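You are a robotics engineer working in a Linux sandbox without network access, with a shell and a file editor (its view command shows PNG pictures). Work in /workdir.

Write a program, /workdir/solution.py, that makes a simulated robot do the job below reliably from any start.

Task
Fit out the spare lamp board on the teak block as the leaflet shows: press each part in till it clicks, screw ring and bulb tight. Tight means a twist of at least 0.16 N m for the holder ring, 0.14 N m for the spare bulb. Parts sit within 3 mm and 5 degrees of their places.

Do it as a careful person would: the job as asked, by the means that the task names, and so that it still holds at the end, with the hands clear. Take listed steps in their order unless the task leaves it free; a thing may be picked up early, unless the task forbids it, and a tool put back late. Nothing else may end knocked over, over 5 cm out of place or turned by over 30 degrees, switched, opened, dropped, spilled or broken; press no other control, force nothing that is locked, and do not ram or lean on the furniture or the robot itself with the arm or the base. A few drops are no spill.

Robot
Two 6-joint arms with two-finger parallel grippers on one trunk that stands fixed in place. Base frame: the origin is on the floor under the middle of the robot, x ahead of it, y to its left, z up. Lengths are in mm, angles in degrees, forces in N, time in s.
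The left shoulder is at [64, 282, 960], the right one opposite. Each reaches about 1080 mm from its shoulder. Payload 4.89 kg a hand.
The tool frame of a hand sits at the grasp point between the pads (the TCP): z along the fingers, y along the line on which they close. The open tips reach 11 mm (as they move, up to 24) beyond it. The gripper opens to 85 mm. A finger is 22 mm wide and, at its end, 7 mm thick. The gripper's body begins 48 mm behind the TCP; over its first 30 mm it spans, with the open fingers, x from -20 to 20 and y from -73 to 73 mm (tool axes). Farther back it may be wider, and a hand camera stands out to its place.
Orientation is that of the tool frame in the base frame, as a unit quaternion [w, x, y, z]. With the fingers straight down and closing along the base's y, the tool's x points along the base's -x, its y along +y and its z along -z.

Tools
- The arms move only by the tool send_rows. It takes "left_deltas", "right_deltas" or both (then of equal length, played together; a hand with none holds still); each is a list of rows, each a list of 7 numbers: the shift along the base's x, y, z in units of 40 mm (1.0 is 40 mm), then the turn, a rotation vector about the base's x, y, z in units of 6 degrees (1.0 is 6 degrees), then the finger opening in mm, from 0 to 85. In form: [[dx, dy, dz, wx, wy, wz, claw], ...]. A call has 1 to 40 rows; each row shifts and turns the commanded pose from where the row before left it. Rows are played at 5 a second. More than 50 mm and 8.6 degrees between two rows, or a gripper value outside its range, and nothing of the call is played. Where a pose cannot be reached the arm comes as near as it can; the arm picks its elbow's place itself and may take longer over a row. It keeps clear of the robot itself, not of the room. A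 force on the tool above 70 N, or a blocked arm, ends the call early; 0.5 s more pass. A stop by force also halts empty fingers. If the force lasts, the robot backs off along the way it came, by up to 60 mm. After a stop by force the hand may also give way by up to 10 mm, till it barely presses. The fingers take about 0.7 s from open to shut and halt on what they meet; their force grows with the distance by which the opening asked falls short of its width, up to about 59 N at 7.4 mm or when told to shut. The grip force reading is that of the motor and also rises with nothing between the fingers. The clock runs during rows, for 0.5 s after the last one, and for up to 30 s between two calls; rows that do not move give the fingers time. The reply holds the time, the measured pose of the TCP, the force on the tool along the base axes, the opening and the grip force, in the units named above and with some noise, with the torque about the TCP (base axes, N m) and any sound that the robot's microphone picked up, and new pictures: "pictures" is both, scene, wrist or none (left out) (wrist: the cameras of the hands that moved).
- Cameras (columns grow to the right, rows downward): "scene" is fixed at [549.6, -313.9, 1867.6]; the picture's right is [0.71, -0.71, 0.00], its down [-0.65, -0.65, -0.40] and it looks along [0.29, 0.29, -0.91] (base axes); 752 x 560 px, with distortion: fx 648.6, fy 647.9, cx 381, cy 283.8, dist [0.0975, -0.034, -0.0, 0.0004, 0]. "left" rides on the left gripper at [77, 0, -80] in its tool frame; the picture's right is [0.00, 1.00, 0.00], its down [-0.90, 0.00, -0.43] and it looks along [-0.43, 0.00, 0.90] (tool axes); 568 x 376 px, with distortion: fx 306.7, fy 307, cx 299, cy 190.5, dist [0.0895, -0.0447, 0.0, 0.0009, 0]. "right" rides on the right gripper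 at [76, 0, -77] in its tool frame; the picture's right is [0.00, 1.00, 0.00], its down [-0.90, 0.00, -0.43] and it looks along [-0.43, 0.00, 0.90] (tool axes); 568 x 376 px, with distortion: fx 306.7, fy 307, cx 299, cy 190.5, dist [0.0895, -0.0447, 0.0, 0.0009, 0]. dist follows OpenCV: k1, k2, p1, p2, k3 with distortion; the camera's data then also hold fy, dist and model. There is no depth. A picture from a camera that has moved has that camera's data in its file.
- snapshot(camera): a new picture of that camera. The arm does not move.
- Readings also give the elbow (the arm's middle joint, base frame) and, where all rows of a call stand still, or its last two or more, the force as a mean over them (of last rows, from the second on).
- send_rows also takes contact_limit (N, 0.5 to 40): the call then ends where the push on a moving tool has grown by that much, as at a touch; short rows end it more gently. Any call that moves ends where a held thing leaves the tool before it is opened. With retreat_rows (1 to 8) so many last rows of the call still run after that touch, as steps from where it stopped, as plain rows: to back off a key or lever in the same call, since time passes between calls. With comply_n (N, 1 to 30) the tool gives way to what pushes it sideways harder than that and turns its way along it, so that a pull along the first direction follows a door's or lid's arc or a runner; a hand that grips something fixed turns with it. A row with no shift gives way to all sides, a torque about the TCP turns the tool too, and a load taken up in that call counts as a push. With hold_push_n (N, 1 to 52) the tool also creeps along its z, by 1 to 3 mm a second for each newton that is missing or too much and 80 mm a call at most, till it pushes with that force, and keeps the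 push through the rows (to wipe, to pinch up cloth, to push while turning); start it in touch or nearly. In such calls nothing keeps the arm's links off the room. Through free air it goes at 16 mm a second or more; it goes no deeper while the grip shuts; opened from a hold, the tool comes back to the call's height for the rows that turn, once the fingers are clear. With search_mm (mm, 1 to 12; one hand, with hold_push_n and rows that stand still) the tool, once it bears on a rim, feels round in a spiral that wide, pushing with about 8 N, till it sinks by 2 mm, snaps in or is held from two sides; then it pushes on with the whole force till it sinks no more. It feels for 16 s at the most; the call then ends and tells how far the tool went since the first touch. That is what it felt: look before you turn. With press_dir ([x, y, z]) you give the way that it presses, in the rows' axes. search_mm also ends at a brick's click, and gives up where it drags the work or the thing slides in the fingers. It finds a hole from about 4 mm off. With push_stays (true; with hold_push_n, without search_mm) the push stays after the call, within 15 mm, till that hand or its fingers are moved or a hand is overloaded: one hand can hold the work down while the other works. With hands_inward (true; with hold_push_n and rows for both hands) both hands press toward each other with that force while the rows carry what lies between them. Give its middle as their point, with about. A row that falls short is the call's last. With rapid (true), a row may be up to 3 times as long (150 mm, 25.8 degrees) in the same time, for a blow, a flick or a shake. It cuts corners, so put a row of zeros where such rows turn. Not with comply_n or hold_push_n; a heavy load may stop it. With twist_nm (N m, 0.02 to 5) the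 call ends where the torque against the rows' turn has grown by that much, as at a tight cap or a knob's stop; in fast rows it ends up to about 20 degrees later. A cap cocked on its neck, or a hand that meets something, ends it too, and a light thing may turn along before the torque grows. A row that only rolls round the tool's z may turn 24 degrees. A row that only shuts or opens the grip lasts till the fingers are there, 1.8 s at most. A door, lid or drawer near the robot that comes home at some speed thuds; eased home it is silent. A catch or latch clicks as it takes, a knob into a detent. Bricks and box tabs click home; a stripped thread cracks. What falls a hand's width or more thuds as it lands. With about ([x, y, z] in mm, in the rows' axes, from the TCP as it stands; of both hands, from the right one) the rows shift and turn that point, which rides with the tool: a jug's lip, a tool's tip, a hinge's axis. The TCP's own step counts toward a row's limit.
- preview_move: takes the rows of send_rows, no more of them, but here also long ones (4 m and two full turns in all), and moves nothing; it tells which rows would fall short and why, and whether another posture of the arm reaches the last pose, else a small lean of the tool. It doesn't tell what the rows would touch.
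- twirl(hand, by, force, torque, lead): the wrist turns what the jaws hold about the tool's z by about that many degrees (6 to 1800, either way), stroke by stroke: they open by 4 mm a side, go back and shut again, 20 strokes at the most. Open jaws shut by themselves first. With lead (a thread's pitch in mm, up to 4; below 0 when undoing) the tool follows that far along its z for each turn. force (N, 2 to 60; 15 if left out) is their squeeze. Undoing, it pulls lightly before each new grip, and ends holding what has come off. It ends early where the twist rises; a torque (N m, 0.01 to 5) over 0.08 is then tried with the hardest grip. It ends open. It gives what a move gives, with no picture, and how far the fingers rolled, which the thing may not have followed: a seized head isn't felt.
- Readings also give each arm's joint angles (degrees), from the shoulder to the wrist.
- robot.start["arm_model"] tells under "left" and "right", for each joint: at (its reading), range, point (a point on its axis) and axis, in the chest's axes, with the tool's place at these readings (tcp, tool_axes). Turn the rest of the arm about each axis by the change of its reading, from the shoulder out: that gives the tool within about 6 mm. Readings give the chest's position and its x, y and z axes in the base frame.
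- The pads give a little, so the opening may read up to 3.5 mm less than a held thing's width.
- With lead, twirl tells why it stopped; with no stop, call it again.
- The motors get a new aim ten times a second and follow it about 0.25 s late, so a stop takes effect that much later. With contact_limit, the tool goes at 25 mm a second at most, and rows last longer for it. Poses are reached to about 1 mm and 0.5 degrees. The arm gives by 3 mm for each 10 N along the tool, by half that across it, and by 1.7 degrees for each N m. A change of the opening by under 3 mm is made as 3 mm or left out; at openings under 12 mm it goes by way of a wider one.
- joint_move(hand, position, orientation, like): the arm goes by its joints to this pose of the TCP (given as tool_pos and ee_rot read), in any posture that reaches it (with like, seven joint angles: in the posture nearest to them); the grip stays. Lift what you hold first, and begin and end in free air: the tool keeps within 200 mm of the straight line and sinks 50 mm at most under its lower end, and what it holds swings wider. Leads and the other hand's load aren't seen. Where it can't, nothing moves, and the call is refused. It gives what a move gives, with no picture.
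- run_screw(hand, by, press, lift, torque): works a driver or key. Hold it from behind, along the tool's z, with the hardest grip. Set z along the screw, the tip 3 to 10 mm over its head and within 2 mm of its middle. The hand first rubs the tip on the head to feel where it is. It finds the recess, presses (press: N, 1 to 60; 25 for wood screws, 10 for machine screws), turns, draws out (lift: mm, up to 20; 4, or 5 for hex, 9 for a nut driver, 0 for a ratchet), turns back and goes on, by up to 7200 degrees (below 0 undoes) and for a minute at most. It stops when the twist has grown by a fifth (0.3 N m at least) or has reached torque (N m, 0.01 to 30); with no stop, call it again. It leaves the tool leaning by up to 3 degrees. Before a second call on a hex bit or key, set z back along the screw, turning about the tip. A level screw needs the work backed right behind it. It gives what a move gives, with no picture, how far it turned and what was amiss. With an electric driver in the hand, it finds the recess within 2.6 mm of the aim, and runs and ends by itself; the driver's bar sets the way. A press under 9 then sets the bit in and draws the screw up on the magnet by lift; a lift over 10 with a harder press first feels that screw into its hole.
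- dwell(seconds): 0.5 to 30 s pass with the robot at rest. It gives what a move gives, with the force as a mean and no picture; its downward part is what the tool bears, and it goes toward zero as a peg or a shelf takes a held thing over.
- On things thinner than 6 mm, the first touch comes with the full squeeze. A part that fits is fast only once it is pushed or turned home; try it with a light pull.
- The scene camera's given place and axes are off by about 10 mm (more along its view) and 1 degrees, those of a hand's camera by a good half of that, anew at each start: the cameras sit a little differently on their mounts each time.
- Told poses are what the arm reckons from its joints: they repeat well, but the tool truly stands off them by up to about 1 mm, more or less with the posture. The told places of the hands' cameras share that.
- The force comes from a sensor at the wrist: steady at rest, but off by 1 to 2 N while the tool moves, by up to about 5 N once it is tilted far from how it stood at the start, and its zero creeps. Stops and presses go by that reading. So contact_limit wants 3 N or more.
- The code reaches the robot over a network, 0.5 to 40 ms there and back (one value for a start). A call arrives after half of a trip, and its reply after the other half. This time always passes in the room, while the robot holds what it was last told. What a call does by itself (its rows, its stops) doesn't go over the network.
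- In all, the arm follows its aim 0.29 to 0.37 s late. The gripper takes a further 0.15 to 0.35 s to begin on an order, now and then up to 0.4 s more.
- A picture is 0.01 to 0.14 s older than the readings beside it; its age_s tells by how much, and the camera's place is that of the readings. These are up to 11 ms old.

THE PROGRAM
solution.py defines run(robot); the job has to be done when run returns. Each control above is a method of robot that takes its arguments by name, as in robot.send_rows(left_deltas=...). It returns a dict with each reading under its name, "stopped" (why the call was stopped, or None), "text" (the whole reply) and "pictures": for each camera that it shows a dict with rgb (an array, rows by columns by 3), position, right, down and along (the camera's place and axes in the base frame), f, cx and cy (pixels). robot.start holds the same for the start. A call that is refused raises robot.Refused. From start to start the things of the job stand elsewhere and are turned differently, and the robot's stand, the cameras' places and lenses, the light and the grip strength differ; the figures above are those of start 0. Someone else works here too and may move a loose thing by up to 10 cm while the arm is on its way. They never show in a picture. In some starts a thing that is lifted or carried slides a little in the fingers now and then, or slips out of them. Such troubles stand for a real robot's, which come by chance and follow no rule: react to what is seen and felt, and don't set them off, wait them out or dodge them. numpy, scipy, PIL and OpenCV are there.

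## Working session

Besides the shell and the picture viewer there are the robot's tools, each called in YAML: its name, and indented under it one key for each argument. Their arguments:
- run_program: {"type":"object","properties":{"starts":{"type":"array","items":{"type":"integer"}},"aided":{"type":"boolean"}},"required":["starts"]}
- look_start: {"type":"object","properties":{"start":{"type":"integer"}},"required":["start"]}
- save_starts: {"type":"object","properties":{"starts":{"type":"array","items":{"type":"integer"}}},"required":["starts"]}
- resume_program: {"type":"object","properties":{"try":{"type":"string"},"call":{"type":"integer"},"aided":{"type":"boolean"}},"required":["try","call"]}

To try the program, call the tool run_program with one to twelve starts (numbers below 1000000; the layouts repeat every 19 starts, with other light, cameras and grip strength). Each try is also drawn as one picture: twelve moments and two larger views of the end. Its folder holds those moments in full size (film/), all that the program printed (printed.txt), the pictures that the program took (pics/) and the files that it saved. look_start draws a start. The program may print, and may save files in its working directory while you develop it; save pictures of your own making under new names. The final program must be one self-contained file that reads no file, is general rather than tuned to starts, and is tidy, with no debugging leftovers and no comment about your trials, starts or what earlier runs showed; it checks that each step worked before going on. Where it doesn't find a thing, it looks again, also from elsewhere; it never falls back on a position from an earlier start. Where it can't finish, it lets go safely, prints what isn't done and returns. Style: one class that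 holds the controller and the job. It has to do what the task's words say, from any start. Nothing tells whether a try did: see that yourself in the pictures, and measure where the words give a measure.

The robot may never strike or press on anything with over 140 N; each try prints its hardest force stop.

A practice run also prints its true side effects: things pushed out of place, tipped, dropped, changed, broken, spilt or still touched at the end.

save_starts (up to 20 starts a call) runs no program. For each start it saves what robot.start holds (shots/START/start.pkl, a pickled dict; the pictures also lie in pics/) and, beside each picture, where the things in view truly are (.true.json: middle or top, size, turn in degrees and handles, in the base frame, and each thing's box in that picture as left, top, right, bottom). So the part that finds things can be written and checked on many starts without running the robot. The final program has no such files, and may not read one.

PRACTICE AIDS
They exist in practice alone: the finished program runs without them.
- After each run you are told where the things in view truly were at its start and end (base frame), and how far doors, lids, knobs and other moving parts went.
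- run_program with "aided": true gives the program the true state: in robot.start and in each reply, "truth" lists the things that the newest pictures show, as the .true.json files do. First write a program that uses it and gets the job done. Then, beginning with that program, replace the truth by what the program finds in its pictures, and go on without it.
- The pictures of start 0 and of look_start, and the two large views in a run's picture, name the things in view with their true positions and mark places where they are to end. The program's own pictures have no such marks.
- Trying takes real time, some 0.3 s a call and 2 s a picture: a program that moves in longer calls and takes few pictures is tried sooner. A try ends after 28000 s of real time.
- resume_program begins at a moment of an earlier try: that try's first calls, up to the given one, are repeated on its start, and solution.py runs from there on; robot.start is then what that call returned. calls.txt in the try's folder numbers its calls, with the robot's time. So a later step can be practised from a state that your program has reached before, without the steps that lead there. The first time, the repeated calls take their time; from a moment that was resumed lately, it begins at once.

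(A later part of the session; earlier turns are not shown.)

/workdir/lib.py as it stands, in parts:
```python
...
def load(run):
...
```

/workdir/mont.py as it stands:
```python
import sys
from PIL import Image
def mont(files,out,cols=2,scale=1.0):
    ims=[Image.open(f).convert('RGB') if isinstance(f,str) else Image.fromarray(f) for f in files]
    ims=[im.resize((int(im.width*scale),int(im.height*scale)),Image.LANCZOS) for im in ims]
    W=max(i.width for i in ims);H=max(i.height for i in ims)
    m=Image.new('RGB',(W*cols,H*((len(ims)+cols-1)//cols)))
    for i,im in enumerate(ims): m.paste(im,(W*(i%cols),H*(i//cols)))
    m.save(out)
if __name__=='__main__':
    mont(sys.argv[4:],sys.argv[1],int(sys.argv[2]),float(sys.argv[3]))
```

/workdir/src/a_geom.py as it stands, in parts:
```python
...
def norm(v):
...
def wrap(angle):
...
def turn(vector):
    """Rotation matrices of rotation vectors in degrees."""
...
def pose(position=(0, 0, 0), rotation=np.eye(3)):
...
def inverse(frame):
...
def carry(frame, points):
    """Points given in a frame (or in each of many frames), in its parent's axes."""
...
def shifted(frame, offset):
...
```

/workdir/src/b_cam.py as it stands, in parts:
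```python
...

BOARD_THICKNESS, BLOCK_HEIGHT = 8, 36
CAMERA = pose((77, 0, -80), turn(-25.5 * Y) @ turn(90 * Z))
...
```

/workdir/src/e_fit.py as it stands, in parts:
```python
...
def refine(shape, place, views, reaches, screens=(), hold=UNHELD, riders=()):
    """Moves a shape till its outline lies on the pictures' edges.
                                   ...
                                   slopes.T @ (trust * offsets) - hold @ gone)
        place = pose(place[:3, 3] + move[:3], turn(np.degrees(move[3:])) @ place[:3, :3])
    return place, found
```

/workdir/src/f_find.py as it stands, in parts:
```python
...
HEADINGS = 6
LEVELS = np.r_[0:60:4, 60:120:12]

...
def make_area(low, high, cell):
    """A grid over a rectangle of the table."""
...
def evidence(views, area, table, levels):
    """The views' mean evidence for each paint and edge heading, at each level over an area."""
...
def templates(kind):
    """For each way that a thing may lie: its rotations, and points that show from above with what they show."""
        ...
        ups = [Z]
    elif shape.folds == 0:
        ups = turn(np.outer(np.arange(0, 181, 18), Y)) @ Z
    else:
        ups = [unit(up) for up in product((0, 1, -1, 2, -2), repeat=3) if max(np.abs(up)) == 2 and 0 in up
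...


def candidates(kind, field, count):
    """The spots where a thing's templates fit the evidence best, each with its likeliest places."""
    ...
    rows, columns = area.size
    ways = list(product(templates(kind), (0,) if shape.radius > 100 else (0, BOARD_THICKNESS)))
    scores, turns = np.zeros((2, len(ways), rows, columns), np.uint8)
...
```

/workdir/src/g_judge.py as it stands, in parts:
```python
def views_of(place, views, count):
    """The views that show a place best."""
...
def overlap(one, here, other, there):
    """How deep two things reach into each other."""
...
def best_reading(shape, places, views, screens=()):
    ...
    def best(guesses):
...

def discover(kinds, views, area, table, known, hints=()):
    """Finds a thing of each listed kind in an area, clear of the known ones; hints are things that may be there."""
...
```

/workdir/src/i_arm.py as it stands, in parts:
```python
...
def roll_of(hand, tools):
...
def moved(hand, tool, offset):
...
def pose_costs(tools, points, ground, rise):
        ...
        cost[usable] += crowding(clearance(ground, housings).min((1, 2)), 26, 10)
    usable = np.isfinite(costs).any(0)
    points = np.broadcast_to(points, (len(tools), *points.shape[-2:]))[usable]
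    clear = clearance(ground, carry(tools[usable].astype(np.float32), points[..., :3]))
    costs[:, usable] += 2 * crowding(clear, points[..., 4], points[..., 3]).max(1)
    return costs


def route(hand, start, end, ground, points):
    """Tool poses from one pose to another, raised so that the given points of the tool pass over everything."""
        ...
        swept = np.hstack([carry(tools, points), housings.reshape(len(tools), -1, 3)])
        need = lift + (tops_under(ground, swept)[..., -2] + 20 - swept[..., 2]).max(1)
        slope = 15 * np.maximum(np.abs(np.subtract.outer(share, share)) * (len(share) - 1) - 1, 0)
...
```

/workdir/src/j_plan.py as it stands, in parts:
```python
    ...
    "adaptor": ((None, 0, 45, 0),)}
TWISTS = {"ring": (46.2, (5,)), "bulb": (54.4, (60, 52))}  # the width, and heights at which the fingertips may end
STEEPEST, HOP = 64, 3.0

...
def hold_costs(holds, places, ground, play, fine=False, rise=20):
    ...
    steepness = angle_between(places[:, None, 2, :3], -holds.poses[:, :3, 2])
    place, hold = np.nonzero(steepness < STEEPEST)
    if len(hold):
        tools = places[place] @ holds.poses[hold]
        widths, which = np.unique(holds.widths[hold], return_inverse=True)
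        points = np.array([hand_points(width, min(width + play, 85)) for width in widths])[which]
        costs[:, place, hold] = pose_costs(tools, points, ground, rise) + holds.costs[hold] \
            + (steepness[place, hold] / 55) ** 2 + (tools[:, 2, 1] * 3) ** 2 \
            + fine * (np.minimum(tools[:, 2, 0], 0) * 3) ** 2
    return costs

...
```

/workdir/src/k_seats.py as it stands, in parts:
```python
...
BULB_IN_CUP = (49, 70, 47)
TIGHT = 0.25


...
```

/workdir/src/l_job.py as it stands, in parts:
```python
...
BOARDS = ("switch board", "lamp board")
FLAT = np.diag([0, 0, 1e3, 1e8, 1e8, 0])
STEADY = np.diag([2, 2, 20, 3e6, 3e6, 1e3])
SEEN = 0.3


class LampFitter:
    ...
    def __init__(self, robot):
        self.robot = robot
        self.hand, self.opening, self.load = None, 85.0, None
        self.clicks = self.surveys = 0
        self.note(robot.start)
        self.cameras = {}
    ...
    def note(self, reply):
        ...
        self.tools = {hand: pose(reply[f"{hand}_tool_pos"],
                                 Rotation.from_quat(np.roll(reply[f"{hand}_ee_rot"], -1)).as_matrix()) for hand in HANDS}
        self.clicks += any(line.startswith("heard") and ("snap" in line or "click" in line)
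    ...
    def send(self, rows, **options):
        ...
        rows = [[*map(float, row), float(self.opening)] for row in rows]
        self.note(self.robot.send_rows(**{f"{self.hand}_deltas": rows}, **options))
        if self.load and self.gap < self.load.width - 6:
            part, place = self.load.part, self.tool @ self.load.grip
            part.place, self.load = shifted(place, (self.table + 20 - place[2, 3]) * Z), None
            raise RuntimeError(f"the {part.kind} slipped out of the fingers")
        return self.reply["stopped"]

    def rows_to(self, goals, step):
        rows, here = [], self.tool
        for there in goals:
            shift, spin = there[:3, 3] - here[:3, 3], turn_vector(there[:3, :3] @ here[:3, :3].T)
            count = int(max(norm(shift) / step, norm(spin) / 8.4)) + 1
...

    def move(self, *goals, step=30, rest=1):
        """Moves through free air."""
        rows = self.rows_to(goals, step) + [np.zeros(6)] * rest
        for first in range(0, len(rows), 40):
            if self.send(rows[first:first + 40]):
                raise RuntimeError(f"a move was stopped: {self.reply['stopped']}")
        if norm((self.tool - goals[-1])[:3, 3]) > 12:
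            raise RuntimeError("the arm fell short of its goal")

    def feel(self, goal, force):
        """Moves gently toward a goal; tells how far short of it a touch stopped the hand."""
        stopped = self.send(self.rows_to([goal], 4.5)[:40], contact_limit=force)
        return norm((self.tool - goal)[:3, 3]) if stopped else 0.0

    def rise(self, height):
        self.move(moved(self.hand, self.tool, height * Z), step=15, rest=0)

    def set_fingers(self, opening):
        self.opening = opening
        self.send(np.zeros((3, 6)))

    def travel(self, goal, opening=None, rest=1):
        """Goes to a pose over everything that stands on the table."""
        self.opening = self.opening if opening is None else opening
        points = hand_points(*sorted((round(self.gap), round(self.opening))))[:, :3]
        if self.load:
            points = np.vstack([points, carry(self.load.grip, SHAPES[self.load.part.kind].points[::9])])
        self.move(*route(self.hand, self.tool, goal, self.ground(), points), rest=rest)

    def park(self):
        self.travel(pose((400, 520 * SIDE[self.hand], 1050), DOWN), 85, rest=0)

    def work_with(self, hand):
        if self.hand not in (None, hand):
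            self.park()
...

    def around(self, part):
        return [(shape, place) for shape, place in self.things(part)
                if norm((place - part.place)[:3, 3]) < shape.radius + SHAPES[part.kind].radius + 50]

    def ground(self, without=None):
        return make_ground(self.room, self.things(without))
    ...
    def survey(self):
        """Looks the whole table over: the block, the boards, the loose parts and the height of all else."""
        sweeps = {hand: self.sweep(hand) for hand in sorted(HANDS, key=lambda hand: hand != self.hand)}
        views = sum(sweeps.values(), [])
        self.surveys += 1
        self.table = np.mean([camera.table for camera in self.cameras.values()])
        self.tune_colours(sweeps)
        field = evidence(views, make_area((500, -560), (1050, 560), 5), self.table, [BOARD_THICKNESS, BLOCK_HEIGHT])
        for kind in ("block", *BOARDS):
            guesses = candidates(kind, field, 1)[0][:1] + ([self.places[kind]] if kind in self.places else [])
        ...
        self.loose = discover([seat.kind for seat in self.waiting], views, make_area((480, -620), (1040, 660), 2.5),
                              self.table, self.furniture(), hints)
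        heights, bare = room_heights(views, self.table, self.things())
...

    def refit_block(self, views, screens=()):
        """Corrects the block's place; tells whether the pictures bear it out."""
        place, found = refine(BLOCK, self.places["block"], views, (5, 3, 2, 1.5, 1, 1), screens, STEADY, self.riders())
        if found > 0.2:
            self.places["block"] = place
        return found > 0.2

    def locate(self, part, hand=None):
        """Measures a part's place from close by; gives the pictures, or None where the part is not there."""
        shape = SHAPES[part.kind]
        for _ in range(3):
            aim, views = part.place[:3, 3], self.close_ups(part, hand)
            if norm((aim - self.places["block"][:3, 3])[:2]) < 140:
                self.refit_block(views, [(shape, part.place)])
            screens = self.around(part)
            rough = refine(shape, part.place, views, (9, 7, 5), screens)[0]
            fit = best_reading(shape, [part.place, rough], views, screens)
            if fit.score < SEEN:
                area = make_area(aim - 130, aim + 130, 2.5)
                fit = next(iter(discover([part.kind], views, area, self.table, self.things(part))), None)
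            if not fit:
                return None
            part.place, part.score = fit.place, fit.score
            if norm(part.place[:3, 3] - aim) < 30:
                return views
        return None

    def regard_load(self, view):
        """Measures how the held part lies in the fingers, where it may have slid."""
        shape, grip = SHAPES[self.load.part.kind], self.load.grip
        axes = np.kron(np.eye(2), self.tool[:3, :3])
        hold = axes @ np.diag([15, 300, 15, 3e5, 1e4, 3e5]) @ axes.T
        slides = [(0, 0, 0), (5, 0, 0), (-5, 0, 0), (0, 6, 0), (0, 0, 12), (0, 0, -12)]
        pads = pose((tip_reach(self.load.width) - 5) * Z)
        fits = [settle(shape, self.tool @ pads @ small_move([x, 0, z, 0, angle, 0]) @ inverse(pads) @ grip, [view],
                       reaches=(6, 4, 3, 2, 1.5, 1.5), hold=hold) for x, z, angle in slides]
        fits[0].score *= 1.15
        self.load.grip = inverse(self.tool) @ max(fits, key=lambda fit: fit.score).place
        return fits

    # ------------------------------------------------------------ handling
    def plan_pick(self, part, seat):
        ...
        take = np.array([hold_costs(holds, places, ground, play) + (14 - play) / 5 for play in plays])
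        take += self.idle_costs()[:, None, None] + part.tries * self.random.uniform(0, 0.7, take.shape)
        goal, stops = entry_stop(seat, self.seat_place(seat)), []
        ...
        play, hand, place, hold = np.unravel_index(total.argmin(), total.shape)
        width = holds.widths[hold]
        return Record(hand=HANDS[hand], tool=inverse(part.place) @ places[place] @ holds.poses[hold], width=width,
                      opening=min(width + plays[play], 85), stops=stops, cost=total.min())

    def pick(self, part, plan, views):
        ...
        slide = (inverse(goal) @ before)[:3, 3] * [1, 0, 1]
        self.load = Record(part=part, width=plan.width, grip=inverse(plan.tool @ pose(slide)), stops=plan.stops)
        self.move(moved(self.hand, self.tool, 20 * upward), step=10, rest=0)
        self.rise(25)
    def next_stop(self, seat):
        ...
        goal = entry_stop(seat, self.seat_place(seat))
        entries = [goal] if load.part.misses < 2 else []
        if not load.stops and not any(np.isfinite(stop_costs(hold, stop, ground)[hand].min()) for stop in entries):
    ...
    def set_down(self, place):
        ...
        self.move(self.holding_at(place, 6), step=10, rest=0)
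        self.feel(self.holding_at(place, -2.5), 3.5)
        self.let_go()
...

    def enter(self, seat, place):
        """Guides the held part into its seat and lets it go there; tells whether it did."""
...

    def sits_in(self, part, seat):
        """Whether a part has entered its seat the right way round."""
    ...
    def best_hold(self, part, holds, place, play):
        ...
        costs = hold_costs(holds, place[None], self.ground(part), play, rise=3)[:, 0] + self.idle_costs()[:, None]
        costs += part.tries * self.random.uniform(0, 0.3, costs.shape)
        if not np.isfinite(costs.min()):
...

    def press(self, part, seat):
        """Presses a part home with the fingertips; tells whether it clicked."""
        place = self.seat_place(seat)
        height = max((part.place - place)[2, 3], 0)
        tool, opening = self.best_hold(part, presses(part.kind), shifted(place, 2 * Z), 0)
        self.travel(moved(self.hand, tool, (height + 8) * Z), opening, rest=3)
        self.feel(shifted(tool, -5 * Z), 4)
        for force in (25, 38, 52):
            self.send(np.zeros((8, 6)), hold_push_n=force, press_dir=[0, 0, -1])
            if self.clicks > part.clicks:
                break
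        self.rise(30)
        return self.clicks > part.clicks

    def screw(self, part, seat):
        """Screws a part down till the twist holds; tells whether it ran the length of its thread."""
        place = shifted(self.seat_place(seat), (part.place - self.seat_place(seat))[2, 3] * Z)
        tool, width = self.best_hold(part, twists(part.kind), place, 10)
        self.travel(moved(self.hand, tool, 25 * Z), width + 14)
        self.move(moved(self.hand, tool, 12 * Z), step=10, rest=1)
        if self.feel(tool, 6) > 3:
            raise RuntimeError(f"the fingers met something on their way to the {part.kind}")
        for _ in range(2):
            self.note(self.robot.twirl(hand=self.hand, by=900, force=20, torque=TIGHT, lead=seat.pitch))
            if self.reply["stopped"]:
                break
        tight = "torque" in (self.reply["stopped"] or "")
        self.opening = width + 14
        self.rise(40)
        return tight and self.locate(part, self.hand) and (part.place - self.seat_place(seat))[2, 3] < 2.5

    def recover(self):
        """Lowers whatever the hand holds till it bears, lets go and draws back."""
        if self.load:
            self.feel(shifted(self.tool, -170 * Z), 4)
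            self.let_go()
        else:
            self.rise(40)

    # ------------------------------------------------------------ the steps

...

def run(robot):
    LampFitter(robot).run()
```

```bash
cd /workdir; cat lib.py | head -60; cat t_plan.py; cat t_find2.py t_find3.py
```

```text
import glob,pickle,time,sys,os,json
for _f in sorted(glob.glob('/workdir/src/*.py')): exec(compile(open(_f).read(),_f,'exec'))
from mont import mont
np.set_printoptions(precision=2,suppress=True,linewidth=160)
def six(T): return np.r_[T[:3,3],turn_vector(T[:3,:3])]
def tool_of(read,h): return pose(read[h+'_tool_pos'],Rotation.from_quat(np.roll(read[h+'_ee_rot'],-1)).as_matrix())
def load(run):
    L=pickle.load(open(f'/workdir/runs/{run}/log.pkl','rb')); V=[]
    for l in L:
        h=l['cam']; v=make_view(l['pic'],tool_of(l['read'],h),l['read'][h+'_finger_gap'],np.eye(4)); v.hand=h; v.tag=l['tag']; v.truth=l['truth']; v.read=l['read']; v.pic=l['pic']; V.append(v)
    return V
def draw(v,items,scale=3,r=None,centre=None):
    im=cv2.resize(v.rgb,None,fx=scale,fy=scale,interpolation=cv2.INTER_CUBIC)
    for shape,T in items:
        ln=sighted(shape,T,v,())
        if not len(ln.points): continue
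        px=(pixels_of(v,carry(T,ln.points))+.5)*scale-.5
        for p in px: cv2.circle(im,(int(p[0]*16),int(p[1]*16)),14,(0,255,0),-1,cv2.LINE_AA,4)
    if r:
        c=pixels_of(v,items[0][1][:3,3] if centre is None else centre)*scale
        im=cv2.getRectSubPix(im,(int(2*r*scale),)*2,(float(c[0]),float(c[1])))
    return im
def ortho(v,frame,w,l,step):
    g=lattice(np.arange(-l/2,l/2,step)[::-1],np.arange(-w/2,w/2,step),[0])[:,:,0][...,[1,0,2]]
    return sample(v.rgb,pixels_of(v,carry(frame,g)))
def things(v):
    return {t['name']:t for t in v.truth}
def loadc(run):
    cal=pickle.load(open('/workdir/cal.pkl','rb')); out=[]
    for v in load(run):
        w=make_view(v.pic,tool_of(v.read,v.hand),v.read[v.hand+'_finger_gap'],cal[run,v.hand][0]); w.hand=v.hand; w.tag=v.tag; w.truth=v.truth; w.read=v.read; w.table=cal[run,v.hand][1]; out.append(w)
    return out
RUNS=[r.split('/')[-2] for r in sorted(glob.glob('/workdir/runs/00[34]*/log.pkl'))]
NAME={'switch insert':'switch','fan regulator':'regulator','regulator cap':'cap','fuse base':'fuse base','fuse carrier':'carrier','pilot lens':'lens','socket insert':'socket','two pin adaptor':'adaptor','batten holder':'holder','holder ring':'ring','spare bulb':'bulb','teak switch block':'block','switch parts board':'switch board','lamp parts board':'lamp board'}
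from lib import *
F=pickle.load(open('found.pkl','rb'))
def supports(d):
    bare=cv2.resize(cv2.erode(cv2.morphologyEx(d['bare'].astype(np.uint8),cv2.MORPH_CLOSE,disc(4)),disc(2)),GROUND.size[::-1],interpolation=cv2.INTER_NEAREST)>0
    out=[(bare,d['table'])]
    for n in('switch board','lamp board'):
        loc=carry(inverse(d['big'][n]),GROUND.points+d['table']*Z)
        out.append(((np.abs(loc[...,:2])<SHAPES[n].hull[:,:2].max(0)).all(-1),d['table']+8))
    return out
def desc(T): return f"t{angle_between(T[:3,2],-Z):.0f}{'lo' if T[2,0]<-.05 else 'hi'}"
if __name__=='__main__':
  t0=time.time(); print({k:len(grips(k).costs) for k in FACES},time.time()-t0)
  for run,d in F.items():
    if len(sys.argv)>1 and run not in sys.argv: continue
    loose=list(d['found']); fixed=[(SHAPES[n],T) for n,T in d['big'].items()]; room=(d['H']+d['table']).astype(np.float32); sup=supports(d); out=[]; t0=time.time()
    for seat in SEATS:
        k=seat.kind; c=[p for p in loose if p[0]==k]; place=d['big']['block']@seat.place
        if c:
            part=c[0]; loose=[p for p in loose if p is not part]; T=part[1]
            if k=='ring' and T[2,2]<0: T=T@pose(rotation=DOWN)
            g=make_ground(room,fixed+[(SHAPES[n],P) for n,P in loose]); H=grips(k); goal=entry_stop(seat,place)
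            pl=alike(k,T); take=np.minimum(hold_costs(H,pl,g,14),hold_costs(H,pl,g,8)+1)
            tot=take.min(1)+chain(k,goal,[],g); stops=[]; direct=tot.min()
            if direct>take.min()+HOP+1.5 or not np.isfinite(direct):
                stops=resting_places(k,free_spots(k,g,sup)); tot=take.min(1)+chain(k,goal,stops,g)
            h,i=np.unravel_index(tot.argmin(),tot.shape); s=f"{k[:4]}:{tot.min():.1f}"
            if np.isfinite(tot.min()):
                one=make_holds([(H.poses[i],H.widths[i],H.costs[i])])
                cs=[(stop_costs(one,st,g)[h,:,0],st) for st in [goal]+stops]; cc,st=min(cs,key=lambda x:x[0].min()); P=st.places[cc.argmin()]
                s+=f"{'LR'[h]} {desc(pl[take[h,:,i].argmin()]@H.poses[i])}>{desc(P@H.poses[i])}"+(f" d{seat.depth-(P[2,3]-place[2,3]):.0f}" if st.final else f" HOP(d={direct:.0f})")
            else: s+=f" FAIL take{take.min():.1f} goal{stop_costs(H,goal,g).min():.1f} stops{len(stops)}"
            if k in PRESSES:
                pc=hold_costs(presses(k),shifted(place,3*Z)[None],g,0).min()
                if pc>1.5: s+=f" press{pc:.1f}"
            out.append(s)
        fixed.append((SHAPES[k],place))
    print(run,f'{time.time()-t0:.0f}s',' | '.join(out))
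from t_find import *
PARTS=[n for n in SHAPES if SHAPES[n].radius<100]
def prep(run):
    A=loadc(run); V=[v for v in A if v.tag=='survey']; table=np.mean([v.table for v in V])
    for h in HANDS:
        p=make_palette([v for v in V if v.hand==h],doubt=1)
        for v in A:
            if v.hand==h: v.palette=p
    F=evidence(V,make_area((500,-560),(1000,560),5),table,[8,36]); big={}
    hold=np.diag([0,0,1e3,1e8,1e8,0])
    for n in('block','switch board','lamp board'):
        T=candidates(n,F,1)[0][0]; big[n]=refine(SHAPES[n],T,views_of(T,V,6),(6,4,3,2,1.5,1),hold=hold)[0]
    for h in HANDS:
        vs=[v for v in V if v.hand==h]; cs=[]
        for v in vs:
            for n in('switch board','lamp board'):
                sk=SHAPES[n].skin; P=carry(big[n],sk[sk[:,5]>.9,:3][::7]); P=P[in_sight(P,v,())]
                if len(P): cs.append(tints(sample(v.rgb,pixels_of(v,P))[None])[0])
        cast=np.median(np.vstack(cs),0)-TINTS['pine'][0]; p=make_palette(vs,cast)
        for v in A:
            if v.hand==h: v.palette=p; v.cast=cast
    return A,V,table,big
if __name__=='__main__':
  for run in RUNS[3:]:
    A,V,table,big=prep(run); TR=truths(V); t0=time.time()
    F=evidence(V,make_area((480,-600),(1010,640),2.5),table,LEVELS); t1=time.time(); print(run,[v.cast for v in V[::10]])
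    C={n:candidates(n,F,12 if n=='switch' else 6) for n in PARTS}; t2=time.time(); out=[]
    for n in PARTS:
        res=[]
        for T,s in C[n]:
            vs=views_of(T,V,5); T,_=refine(SHAPES[n],T,vs,(4,3,2,2,1.5,1)); l=likeness(SHAPES[n],T,vs)
            t=min(TR[n],key=lambda t:norm(T[:3,3]-t['centre'])); d=norm(T[:3,3]-t['centre'])
            res.append((l.sum(),l,s,d,angle_between(T[:3,2],Z)-t['tilt'],[m for m in PARTS if any(norm(T[:3,3]-t['centre'])<25 for t in TR[m])]))
        res.sort(key=lambda r:-r[0]); good=[r for r in res if r[3]<4 and abs(r[4])<10]; bad=[r for r in res if r[3]>20]; k=3 if n=='switch' else 1
        if res[0][3]>4 or abs(res[0][4])>10 or len(good)<k or (bad and bad[0][0]>good[k-1][0]-.15):
            print('  ',n,' '.join(f"[{r[1][0]:.2f}+{r[1][1]:.2f} c{r[2]:.2f} d{r[3]:.0f} t{r[4]:.0f} {''.join(m[:4] for m in r[5])}]" for r in res[:k+1]))
        else: out.append(f"{n[:4]} {good[k-1][1][0]:.2f}+{good[k-1][1][1]:.2f}")
    print('   ok',' '.join(out),f'time {t1-t0:.1f} {t2-t1:.1f} {time.time()-t2:.1f}')
from t_find2 import *
for run in RUNS:
    A,V,table,big=prep(run); TR=truths(V); t0=time.time()
    found=discover(PARTS+['switch']*2,V,make_area((480,-600),(1010,640),2.5),table,[(SHAPES[n],T) for n,T in big.items()]); out=[]
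    for n,f in found:
        T=f.place; t=min(TR[n],key=lambda t:norm(T[:3,3]-t['centre'])); d=norm(T[:3,3]-t['centre']); dt=angle_between(T[:3,2],Z)-t['tilt']
        if n=='ring' and dt>90: dt=180-angle_between(T[:3,2],Z)-t['tilt']
        out.append(f"{n[:4]}{f.score:.2f}"+(f"(!d{d:.0f} t{dt:.0f})" if d>4 or abs(dt)>8 else ''))
    miss=PARTS+['switch']*2
    for n,f in found: miss.remove(n)
    print(run,' '.join(out),'MISSING' if miss else '',miss or '',f'{time.time()-t0:.0f}s')
```

```bash
cd /workdir
python - <<'EOF'
import re
def sub(path, old, new, count=1):
    s=open(path).read(); assert s.count(old)>=1, (path, old); open(path,'w').write(s.replace(old,new,count))
# refine: no spin for round things
sub('src/e_fit.py','''        place = pose(place[:3, 3] + move[:3], turn''','''        if shape.folds == 0:
            move[3:] -= place[:3, 2] * (place[:3, 2] @ move[3:])
        place = pose(place[:3, 3] + move[:3], turn''')
# candidates: supports
sub('src/f_find.py','def candidates(kind, field, count):','def candidates(kind, field, count, supports=(0,)):')
sub('src/f_find.py','product(templates(kind), (0,) if shape.radius > 100 else (0, BOARD_THICKNESS))','product(templates(kind), supports)')
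sub('src/f_find.py','LEVELS = np.r_[0:60:4, 60:120:12]','LEVELS = np.r_[0:72:4, 72:130:10]')
s=open('src/g_judge.py').read()
s=s[:s.index('def discover')]+'''def near(shape, place, things):
    """The things that stand close enough to another to hide some of it."""
    return [(other, where) for other, where in things if norm((where - place)[:3, 3]) < shape.radius + other.radius + 50]


def discover(kinds, views, area, table, known, hints=(), supports=(0, BOARD_THICKNESS)):
    """Finds a thing of each listed kind in an area, clear of the known ones; hints are things that may be there."""
    field = evidence(views, area, table, LEVELS)
    waiting = {kind: candidates(kind, field, 30, supports) for kind in set(kinds)}
    kinds, taken, found = list(kinds), list(known), []

    def offer(kind, places):
        fit = best_reading(SHAPES[kind], places, views_of(places[0], views, 5), near(SHAPES[kind], places[0], known))
        return Record(kind=kind, place=fit.place, score=fit.score, tries=0, seated=False)

    def free(kind, place, depth):
        return all(overlap(SHAPES[kind], place, shape, where) < depth
                   + HOLE_DEPTH * (shape is BLOCK and (place - where)[2, 3] > BLOCK_HEIGHT / 2 - 3) for shape, where in taken)

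    def fits(part):
        hinted = any(hint.kind == part.kind and norm((hint.place - part.place)[:3, 3]) < 6 for hint in hints)
        return free(part.kind, part.place, 12 if hinted else 5)

    offers = [offer(hint.kind, [hint.place]) for hint in hints if hint.kind in kinds]
    for least, count in ((0.5, 0), (0.42, 2), (0.33, 4), (0.24, 6)):
        for kind in sorted(set(kinds)):
            left = count + kinds.count(kind)
            while left and waiting[kind]:
                places = [place for place in waiting[kind].pop(0) if free(kind, place, 7)][:6]
                if places:
                    left -= 1
                    offers.append(offer(kind, places))
        for part in sorted(offers, key=lambda part: -part.score):
            if part.kind in kinds and part.score > least and fits(part):
                kinds.remove(part.kind)
                taken.append((SHAPES[part.kind], part.place))
                found.append(part)
    return found
'''
open('src/g_judge.py','w').write(s)
sub('src/b_cam.py','BOARD_THICKNESS, BLOCK_HEIGHT = 8, 36','BOARD_THICKNESS, BLOCK_HEIGHT, HOLE_DEPTH = 8, 36, 16')
# pose costs in batches
sub('src/i_arm.py','''    usable = np.isfinite(costs).any(0)
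    points = np.broadcast_to(points, (len(tools), *points.shape[-2:]))[usable]
    clear = clearance(ground, carry(tools[usable].astype(np.float32), points[..., :3]))
    costs[:, usable] += 2 * crowding(clear, points[..., 4], points[..., 3]).max(1)
    return costs''','''    usable = np.isfinite(costs).any(0)
    clear = clearance(ground, carry(tools[usable].astype(np.float32), points[:, :3]))
    costs[:, usable] += 2 * crowding(clear, points[:, 4], points[:, 3]).max(1)
    return costs''')
sub('src/j_plan.py','''    place, hold = np.nonzero(steepness < STEEPEST)
    if len(hold):
        tools = places[place] @ holds.poses[hold]
        widths, which = np.unique(holds.widths[hold], return_inverse=True)
        points = np.array([hand_points(width, min(width + play, 85)) for width in widths])[which]
        costs[:, place, hold] = pose_costs(tools, points, ground, rise) + holds.costs[hold] \\
            + (steepness[place, hold] / 55) ** 2 + (tools[:, 2, 1] * 3) ** 2 \\
            + fine * (np.minimum(tools[:, 2, 0], 0) * 3) ** 2
    return costs''','''    for width in np.unique(holds.widths):
        pairs = np.argwhere((steepness < STEEPEST) & (holds.widths == width))
        for first in range(0, len(pairs), BATCH):
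            place, hold = pairs[first:first + BATCH].T
            tools = places[place] @ holds.poses[hold]
            costs[:, place, hold] = pose_costs(tools, hand_points(width, min(width + play, 85)), ground, rise) \\
                + holds.costs[hold] + (steepness[place, hold] / 55) ** 2 + (tools[:, 2, 1] * 3) ** 2 \\
                + fine * (np.minimum(tools[:, 2, 0], 0) * 3) ** 2
    return costs''')
sub('src/j_plan.py','STEEPEST, HOP = 64, 3.0','STEEPEST, HOP, BATCH = 64, 3.0, 1000')
EOF
python - <<'EOF'
import sys; sys.path.insert(0,'/workdir')
from lib import *
V=load('004_start1'); print(V[0].truth[0]); print([t for t in V[3].truth if 'switch insert' in t['name']][:1])
EOF
```

```text
{'name': 'teak switch block', 'centre': [804.0, -90.0, 778.0], 'size': [256.0, 150.0, 36.0], 'yaw': 86.0, 'tilt': 0, 'foot_top_z': [760.0, 796.0]}
[{'name': 'switch insert', 'centre': [774.0, 405.0, 772.0], 'size': [24.0, 50.0, 32.0], 'yaw': 38.0, 'tilt': 90, 'foot_top_z': [760.0, 784.0]}]
```

```bash
cd /workdir; python - <<'EOF'
s=open('src/l_job.py').read()
def sub(old,new):
    global s
    assert s.count(old)==1,(s.count(old),old); s=s.replace(old,new)
def between(a,b,new):
    global s
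    i=s.index(a); j=s.index(b,i); s=s[:i]+new+s[j:]
sub('''FLAT = np.diag([0, 0, 1e3, 1e8, 1e8, 0])''','''FLAT = np.diag([0, 0, 100, 1e8, 1e8, 0])''')
sub('SEEN = 0.3\n','SEEN, SURE = 0.3, 0.45\nANY_SUPPORT = (0, BOARD_THICKNESS, BLOCK_HEIGHT)\n')
between('''        self.hand, self.opening, self.load = None''','''        self.note(robot.start)''','''        self.hand, self.opening, self.load, self.last = "right", 85.0, None, None
        self.clicks = self.tries = self.surveys = 0
        self.headroom, self.astray = 20, True
''')
between('''        self.note(self.robot.send_rows(''','''    def rows_to''','''        self.note(self.robot.send_rows(**{f"{self.hand}_deltas": rows}, **options))
        stopped = self.reply["stopped"] or ""
        if self.load and "left the tool" in stopped:
            self.note(self.robot.dwell(seconds=1))
        if self.load and self.gap < self.load.width - 6:
            part, place = self.load.part, self.tool @ self.load.grip
            part.place, self.load = shifted(place, (self.table + 20 - place[2, 3]) * Z), None
            raise RuntimeError(f"the {part.kind} slipped out of the fingers")
        return stopped

''')
between('''    def move(self''','''    def rise''','''    def move(self, *goals, step=30, rest=1):
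        """Moves through free air. After a push the arm's aim lies off its place, so it may take a second go."""
        for _ in range(3):
            rows = self.rows_to(goals, step) + [np.zeros(6)] * rest
            stops = (self.send(rows[first:first + 40]) for first in range(0, len(rows), 40))
            stopped = next(filter(None, stops), "")
            if stopped and "left the tool" not in stopped:
                self.headroom += 20
                raise RuntimeError(f"a move was stopped: {stopped}")
            away = [norm((self.tool - goal)[:3, 3]) for goal in goals]
            if away[-1] < 4:
                return
            goals = goals[np.argmin(away):]
        if away[-1] > 12:
            raise RuntimeError("the arm fell short of its goal")

    def feel(self, goal, force, step=4.5):
        """Moves gently toward a goal; tells how far short of it a touch stopped the hand."""
        stopped = self.send(self.rows_to([goal], step)[:40], contact_limit=force)
        return norm((self.tool - goal)[:3, 3]) if stopped else 0.0

    def ease(self):
        """Takes a push off the tool: at a touch the arm gives way till it barely presses."""
        self.feel(shifted(self.tool, -6 * Z), 3, 1.5)

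    def roll(self, angle, step, **options):
        """Rolls the tool round its z; tells why that stopped, if it did."""
        count = int(abs(angle) / step) + 1
        return self.send([np.r_[0, 0, 0, self.tool[:3, 2] * angle / count / 6]] * count, **options)

''')
sub('''self.ground(), points), rest=rest)''','''self.ground(), points, self.headroom), rest=rest)''')
sub('''        if self.hand not in (None, hand):''','''        if self.hand != hand:''')
between('''    def around(''','''    def ground(''','''    def around(self, part):
        return near(SHAPES[part.kind], part.place, self.things(part))

''')
sub('''for hand in sorted(HANDS, key=lambda hand: hand != self.hand)}''','''for hand in HANDS}''')
sub('''        self.table = np.mean([camera.table for camera in self.cameras.values()])
''','''        if not self.places:
            self.table = np.mean([camera.table for camera in self.cameras.values()])
''')
sub('''        self.tune_colours(sweeps)
        seat = self.waiting[0]
''','''        self.table, self.astray = self.places["block"][2, 3] - BLOCK_HEIGHT / 2, False
        self.tune_colours(sweeps)
        seat = self.waiting[0]
''')
sub('''self.table, self.furniture(), hints)''','''self.table, self.furniture(), hints, ANY_SUPPORT[:2 if self.surveys == 1 else 3])''')
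between('''    def refit_block(''','''    def regard_load''','''    def refit_block(self, views, screens=()):
        """Corrects the block's place, which a push may have shifted; tells whether the pictures bear it out."""
        def fitted(guess, *reaches):
            return refine(BLOCK, guess, views, (*reaches, 5, 3, 2, 1.5, 1, 1), screens, STEADY, self.riders())

        old, pivot = self.places["block"], self.waiting[0].place
        place, found = fitted(old)
        if found < SEEN or norm(carry(place - old, BLOCK.hull)).max() > 4:
            turned = [old @ pivot @ pose(rotation=turn(angle * Z)) @ inverse(pivot) for angle in (0, 4, -4, 9, -9)]
            place, found = max([(place, found), fitted(place), *(fitted(guess, 12, 9, 7) for guess in turned)],
                               key=lambda fit: fit[1])
        self.astray = found < 0.22
        if not self.astray:
            self.places["block"] = place
        return not self.astray

    def guesses_at_seat(self, part):
        """How a part that is about at its seat may rest in it."""
        seat = self.waiting[0]
        place = self.seat_place(seat)
        if norm((part.place - place)[:2, 3]) > 20:
            return []
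        return [shifted(place, height * Z) for height in {0, seat.slack, (seat.slack + seat.depth) / 2}]

    def locate(self, part, hand=None):
        """Measures a part's place from close by; gives the pictures, or None where the part is not there."""
        shape = SHAPES[part.kind]
        for _ in range(3):
            aim, views = part.place[:3, 3], self.close_ups(part, hand)
            if (np.abs(carry(inverse(self.places["block"]), aim)) < BLOCK.hull.max(0))[:2].all():
                self.refit_block(views, [(shape, part.place)])
            screens = self.around(part)
            rough = refine(shape, part.place, views, (9, 7, 5), screens)[0]
            fit = best_reading(shape, [part.place, rough, *self.guesses_at_seat(part)], views, screens)
            if fit.score < SURE:
                area = make_area(aim - 130, aim + 130, 2.5)
                for other in discover([part.kind], views, area, self.table, self.things(part), (), ANY_SUPPORT):
                    fit = other if other.score > fit.score + 0.04 else fit
            if fit.score < SEEN:
                return None
            part.place, part.score = fit.place, fit.score
            if norm(part.place[:3, 3] - aim) < 30:
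                return views
        return None

''')
sub('''        self.load.grip = inverse(self.tool) @ max(fits, key=lambda fit: fit.score).place
        return fits
''','''        best = max(fits, key=lambda fit: fit.score)
        if best.score < 0.2:
            raise RuntimeError(f"the {self.load.part.kind} does not lie in the fingers as it should")
        self.load.grip = inverse(self.tool) @ best.place
        return fits
''')
sub('''self.idle_costs()[:, None, None] + part.tries *''','''self.idle_costs()[:, None, None] + self.tries *''')
sub('''        width = holds.widths[hold]
        return Record(hand=HANDS[hand], tool=inverse(part.place) @ places[place] @ holds.poses[hold], width=width,
                      opening=min(width + plays[play], 85), stops=stops, cost=total.min())''','''        part.place, width = places[place], holds.widths[hold]
        return Record(hand=HANDS[hand], tool=holds.poses[hold], width=width, opening=min(width + plays[play], 85),
                      stops=stops, cost=total.min())''')
sub('''        self.load = Record(part=part, width=plan.width, grip=inverse(plan.tool @ pose(slide)), stops=plan.stops)
''','''        self.load = Record(part=part, width=plan.width, grip=inverse(plan.tool @ pose(slide)), stops=plan.stops,
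                           source=before, misses=0)
''')
sub('load.part.misses < 2','load.misses < 2')
sub('''self.holding_at(place, -2.5), 3.5)''','''self.holding_at(place, -4), 3.5, 2.5)''')
between('''    def enter(''','''    def sits_in''','''    def line_up(self, place):
        """Nudges the hand till the held part's foot is right over that of a place; the joints move in small jumps."""
        foot = -SHAPES[self.load.part.kind].middle
        for _ in range(8):
            off = carry(place - self.tool @ self.load.grip, foot) * [1, 1, 0]
            if norm(off) < 0.3:
                return
            self.send([np.r_[0.7 * off / 40, self.random.normal(0, 0.05, 3) / 6], np.zeros(6)])

    def sink(self, place, least):
        """Lowers the held part straight to a place, working it past a rim; tells whether it got down to a height."""
        def height():
            return (self.tool @ self.load.grip - place)[2, 3]

        self.feel(shifted(self.tool, -height() * Z), 5)
        if height() > 1.5:
            self.feel(shifted(self.tool, -(height() + 6) * Z), 12, 1.5)
        if height() > least:
            self.send(np.zeros((3, 6)), hold_push_n=10, search_mm=4, press_dir=[0, 0, -1])
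            self.ease()
        return height() <= least

    def enter(self, seat, place):
        """Guides the held part into its seat and lets it go there; tells whether it did."""
        part, grip = self.load.part, self.load.grip
        entry = inverse(self.seat_place(seat)) @ place
        depth = seat.depth - entry[2, 3]
        self.travel(self.holding_at(place, depth + 25), rest=2)
        for _ in range(4):
            view = self.look()
            self.regard_load(view)
            if self.has_slid(grip):
                return False
            if not self.refit_block([view], [(SHAPES[part.kind], self.tool @ self.load.grip)]):
                raise RuntimeError("the block is no longer where it was")
            place = self.seat_place(seat) @ entry
            if norm((self.holding_at(place, depth + 3) - self.tool)[:3, 3]) < 1.5:
                break
            self.move(self.holding_at(place, depth + 3), step=10, rest=2)
        self.line_up(place)
        if not self.sink(place, depth - 3.5):
            self.load.misses += 1
            self.rise(20)
            return False
        self.let_go()
        part.seated = True
        return True

    def deliver(self, seat):
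        """Takes the held part to its seat, or a stop nearer to it."""
        for _ in range(6):
            place, final = self.next_stop(seat)
            if self.enter(seat, place) if final else self.set_down(place):
                return
        raise RuntimeError(f"the {seat.kind} keeps sliding in the fingers")

''')
sub('''        costs += part.tries * self''','''        costs += self.tries * self''')
between('''    def press(self''','''def run(robot)''','''    def press(self, part, seat):
        """Presses a part home with the fingertips; tells whether it clicked and went all the way down."""
        place = self.seat_place(seat)
        height = np.clip((part.place - place)[2, 3], 0, seat.depth)
        tool, opening = self.best_hold(part, presses(part.kind), shifted(place, 2 * Z), 0)
        home = shifted(tool, -2 * Z)
        self.travel(moved(self.hand, home, (height + 10) * Z), opening, rest=3)
        if not self.feel(shifted(home, -5 * Z), 4, 3):
            self.clicks = 0
            raise RuntimeError(f"the {part.kind} is not in its seat")
        for force in PUSHES:
            if self.send(np.zeros((6, 6)), hold_push_n=force, press_dir=[0, 0, -1]) or self.clicks:
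                break
        proud = (self.tool - home)[2, 3]
        self.rise(30)
        part.presses += proud < 1.5
        return proud < 3.5 and self.clicks > 0 or part.presses > 2

    def free_rolls(self, part, tool, width):
        """The widest span through which the wrist can roll at a pose."""
        rolls = np.arange(-140, 141, 10)
        tools = tool_at(self.hand, *np.broadcast_to(tool[:3, [3, 2]].T[:, None], (2, len(rolls), 3)), rolls)
        points = hand_points(width, width + 12)
        spans, count = ndimage.label((clearance(self.ground(part), carry(tools, points[:, :3])) > points[:, 3]).all(1))
        rolls = rolls[spans == np.bincount(spans)[1:].argmax() + 1] if count else []
        if len(rolls) < 5:
            raise RuntimeError(f"there is no room to turn the {part.kind}")
        return rolls[0], rolls[-1]

    def stroke(self, width, angle, step):
        """Grips and turns, pressing down so that the block keeps still; tells whether the twist rose to tight."""
        self.set_fingers(width - 9)
        if abs(self.gap - width) > 5:
            raise RuntimeError("the fingers did not get a proper hold for screwing")
        self.send(np.zeros((4, 6)), hold_push_n=SCREW_PUSH)
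        tight = "torque" in self.roll(angle, step, hold_push_n=SCREW_PUSH, twist_nm=TIGHT)
        if tight:
            self.roll(20, 5, hold_push_n=SCREW_PUSH, twist_nm=2 * TIGHT)
        self.ease()
        self.set_fingers(width + 12)
        return tight

    def screw(self, part, seat):
        """Screws a part down; tells whether the twist rose to tight at the end of its thread."""
        place = self.seat_place(seat)
        height = np.clip((part.place - place)[2, 3], 0, seat.slack + 3)
        tool, width = self.best_hold(part, twists(part.kind), shifted(place, height * Z), 10)
        first, last = self.free_rolls(part, shifted(tool, -height * Z), width)
        tool = tool_at(self.hand, tool[:3, 3], tool[:3, 2], first)
        self.travel(moved(self.hand, tool, 25 * Z), width + 12)
        if self.feel(tool, 6) > 3:
            raise RuntimeError(f"the fingers met something on their way to the {part.kind}")
        tight, turned = False, 0
        while not tight and turned < 2 * THREAD:
            self.roll(first - roll_of(self.hand, self.tool), 20)
            self.move(shifted(tool, -min(turned / 360 * seat.pitch, height) * Z), rest=0)
            tight = self.stroke(width, last - first, 7.1 if turned < 1.3 * THREAD else 16)
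            turned += wrap(roll_of(self.hand, self.tool) - first - 160) + 160
        self.rise(40)
        down = self.locate(part, self.hand) and (part.place - self.seat_place(seat))[2, 3] < 2.5
        return tight and (down or turned > 0.9 * THREAD)

    def recover(self):
        """Puts back whatever the hand holds, or failing that lowers it till it bears; then draws back."""
        for way_back in (True, False):
            try:
                if self.load and way_back:
                    self.rise(20)
                    self.travel(moved(self.hand, self.load.source, 25 * Z))
                    self.feel(shifted(self.load.source, -Z), 4)
                elif self.load:
                    self.feel(shifted(self.tool, -170 * Z), 4)
                return self.let_go() if self.load else self.rise(40)
            except (RuntimeError, self.robot.Refused) as trouble:
                print(f"while drawing back: {trouble}")

    # ------------------------------------------------------------ the steps

    def choose(self, seat):
        """The loose part for a seat: of several alike, the one in work or else the one that is easiest to take."""
        def trouble(part):
            if part.seated or self.sits_in(part, seat):
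                return -np.inf
            costs = hold_costs(grips(part.kind), alike(part.kind, part.place), self.ground(part), 14)
            return min(costs.min(), 8) + 3 * part.tries - 5 * (part is self.last)

        parts = [part for part in self.loose if part.kind == seat.kind]
        self.last = min(parts, key=trouble) if len(parts) > 1 else next(iter(parts), None)
        return self.last

    def fasten(self, part, seat):
        """Presses or screws a part home and counts it among the fitted ones."""
        offset = np.clip((inverse(self.places["block"]) @ part.place - seat.place)[:3, 3], -0.6, 0.6) * [1, 1, 0]
        if not (self.screw if seat.pitch else self.press)(part, seat):
            raise RuntimeError(f"the {part.kind} is not fast yet")
        part.seat, part.offset = seat, shifted(seat.place, offset)
        self.loose = [other for other in self.loose if other is not part]
        self.fitted.append(part)

    def advance(self, seat):
        """Looks at the part for a seat and takes the next step with it; tells whether it is fitted."""
        part = None if self.astray else self.choose(seat)
        views = part and self.locate(part)
        if self.astray or not (views or part and part.seated):
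            self.survey()
            return False
        if self.clicks or not views or self.sits_in(part, seat):
            self.fasten(part, seat)
            return True
        plan = self.plan_pick(part, seat)
        if plan.hand != self.hand:
            views = self.locate(part, plan.hand)
            plan = views and self.plan_pick(part, seat)
        if plan:
            self.work_with(plan.hand)
            part.seated = False
            self.pick(part, plan, views)
            self.deliver(seat)
        return False

    def fit(self, seat):
        """Keeps at one seat till its part is fitted, or it seems hopeless."""
        self.clicks = self.tries = 0
        surveys = self.surveys
        for _ in range(16):
            try:
                if self.advance(seat):
                    return True
            except (RuntimeError, self.robot.Refused) as trouble:
                print(f"{seat.kind}: {trouble}")
                self.tries += 1
                if self.last:
                    self.last.tries, self.last.seated = self.last.tries + 1, False
                self.recover()
            if self.surveys > surveys + 4:
                break
        return False

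    def run(self):
        while self.waiting and self.fit(self.waiting[0]):
            self.waiting.pop(0)
        try:
            self.park()
        except (RuntimeError, self.robot.Refused) as trouble:
            print(f"while drawing back: {trouble}")
        missing = [seat.kind for seat in self.waiting]
        print("Not fitted: " + ", ".join(missing) if missing else "The lamp board is fitted out.")


''')
open('src/l_job.py','w').write(s)
def fsub(path, old, new):
    t=open(path).read(); assert t.count(old)==1,(path,old); open(path,'w').write(t.replace(old,new))
fsub('src/g_judge.py','tries=0, seated=False','tries=0, presses=0, seated=False')
fsub('src/i_arm.py','def route(hand, start, end, ground, points):','def route(hand, start, end, ground, points, headroom):')
fsub('src/i_arm.py','[..., -2] + 20 - swept','[..., -2] + headroom - swept')
fsub('src/k_seats.py','TIGHT = 0.25\n','PUSHES = (16, 25, 34, 43, 52)\nTIGHT, SCREW_PUSH, THREAD = 0.26, 12, 1080\n')
fsub('src/j_plan.py','"ring": (46.2, (5,))','"ring": (46.2, (7,))')
EOF
grep -n "idle_costs\|self.hand" src/l_job.py | head -5
```

```text
20:        self.hand, self.opening, self.load, self.last = "right", 85.0, None, None
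45:        return self.tools[self.hand]
49:        return self.reply[f"{self.hand}_finger_gap"]
54:        self.note(self.robot.send_rows(**{f"{self.hand}_deltas": rows}, **options))
104:        self.move(moved(self.hand, self.tool, height * Z), step=15, rest=0)
```

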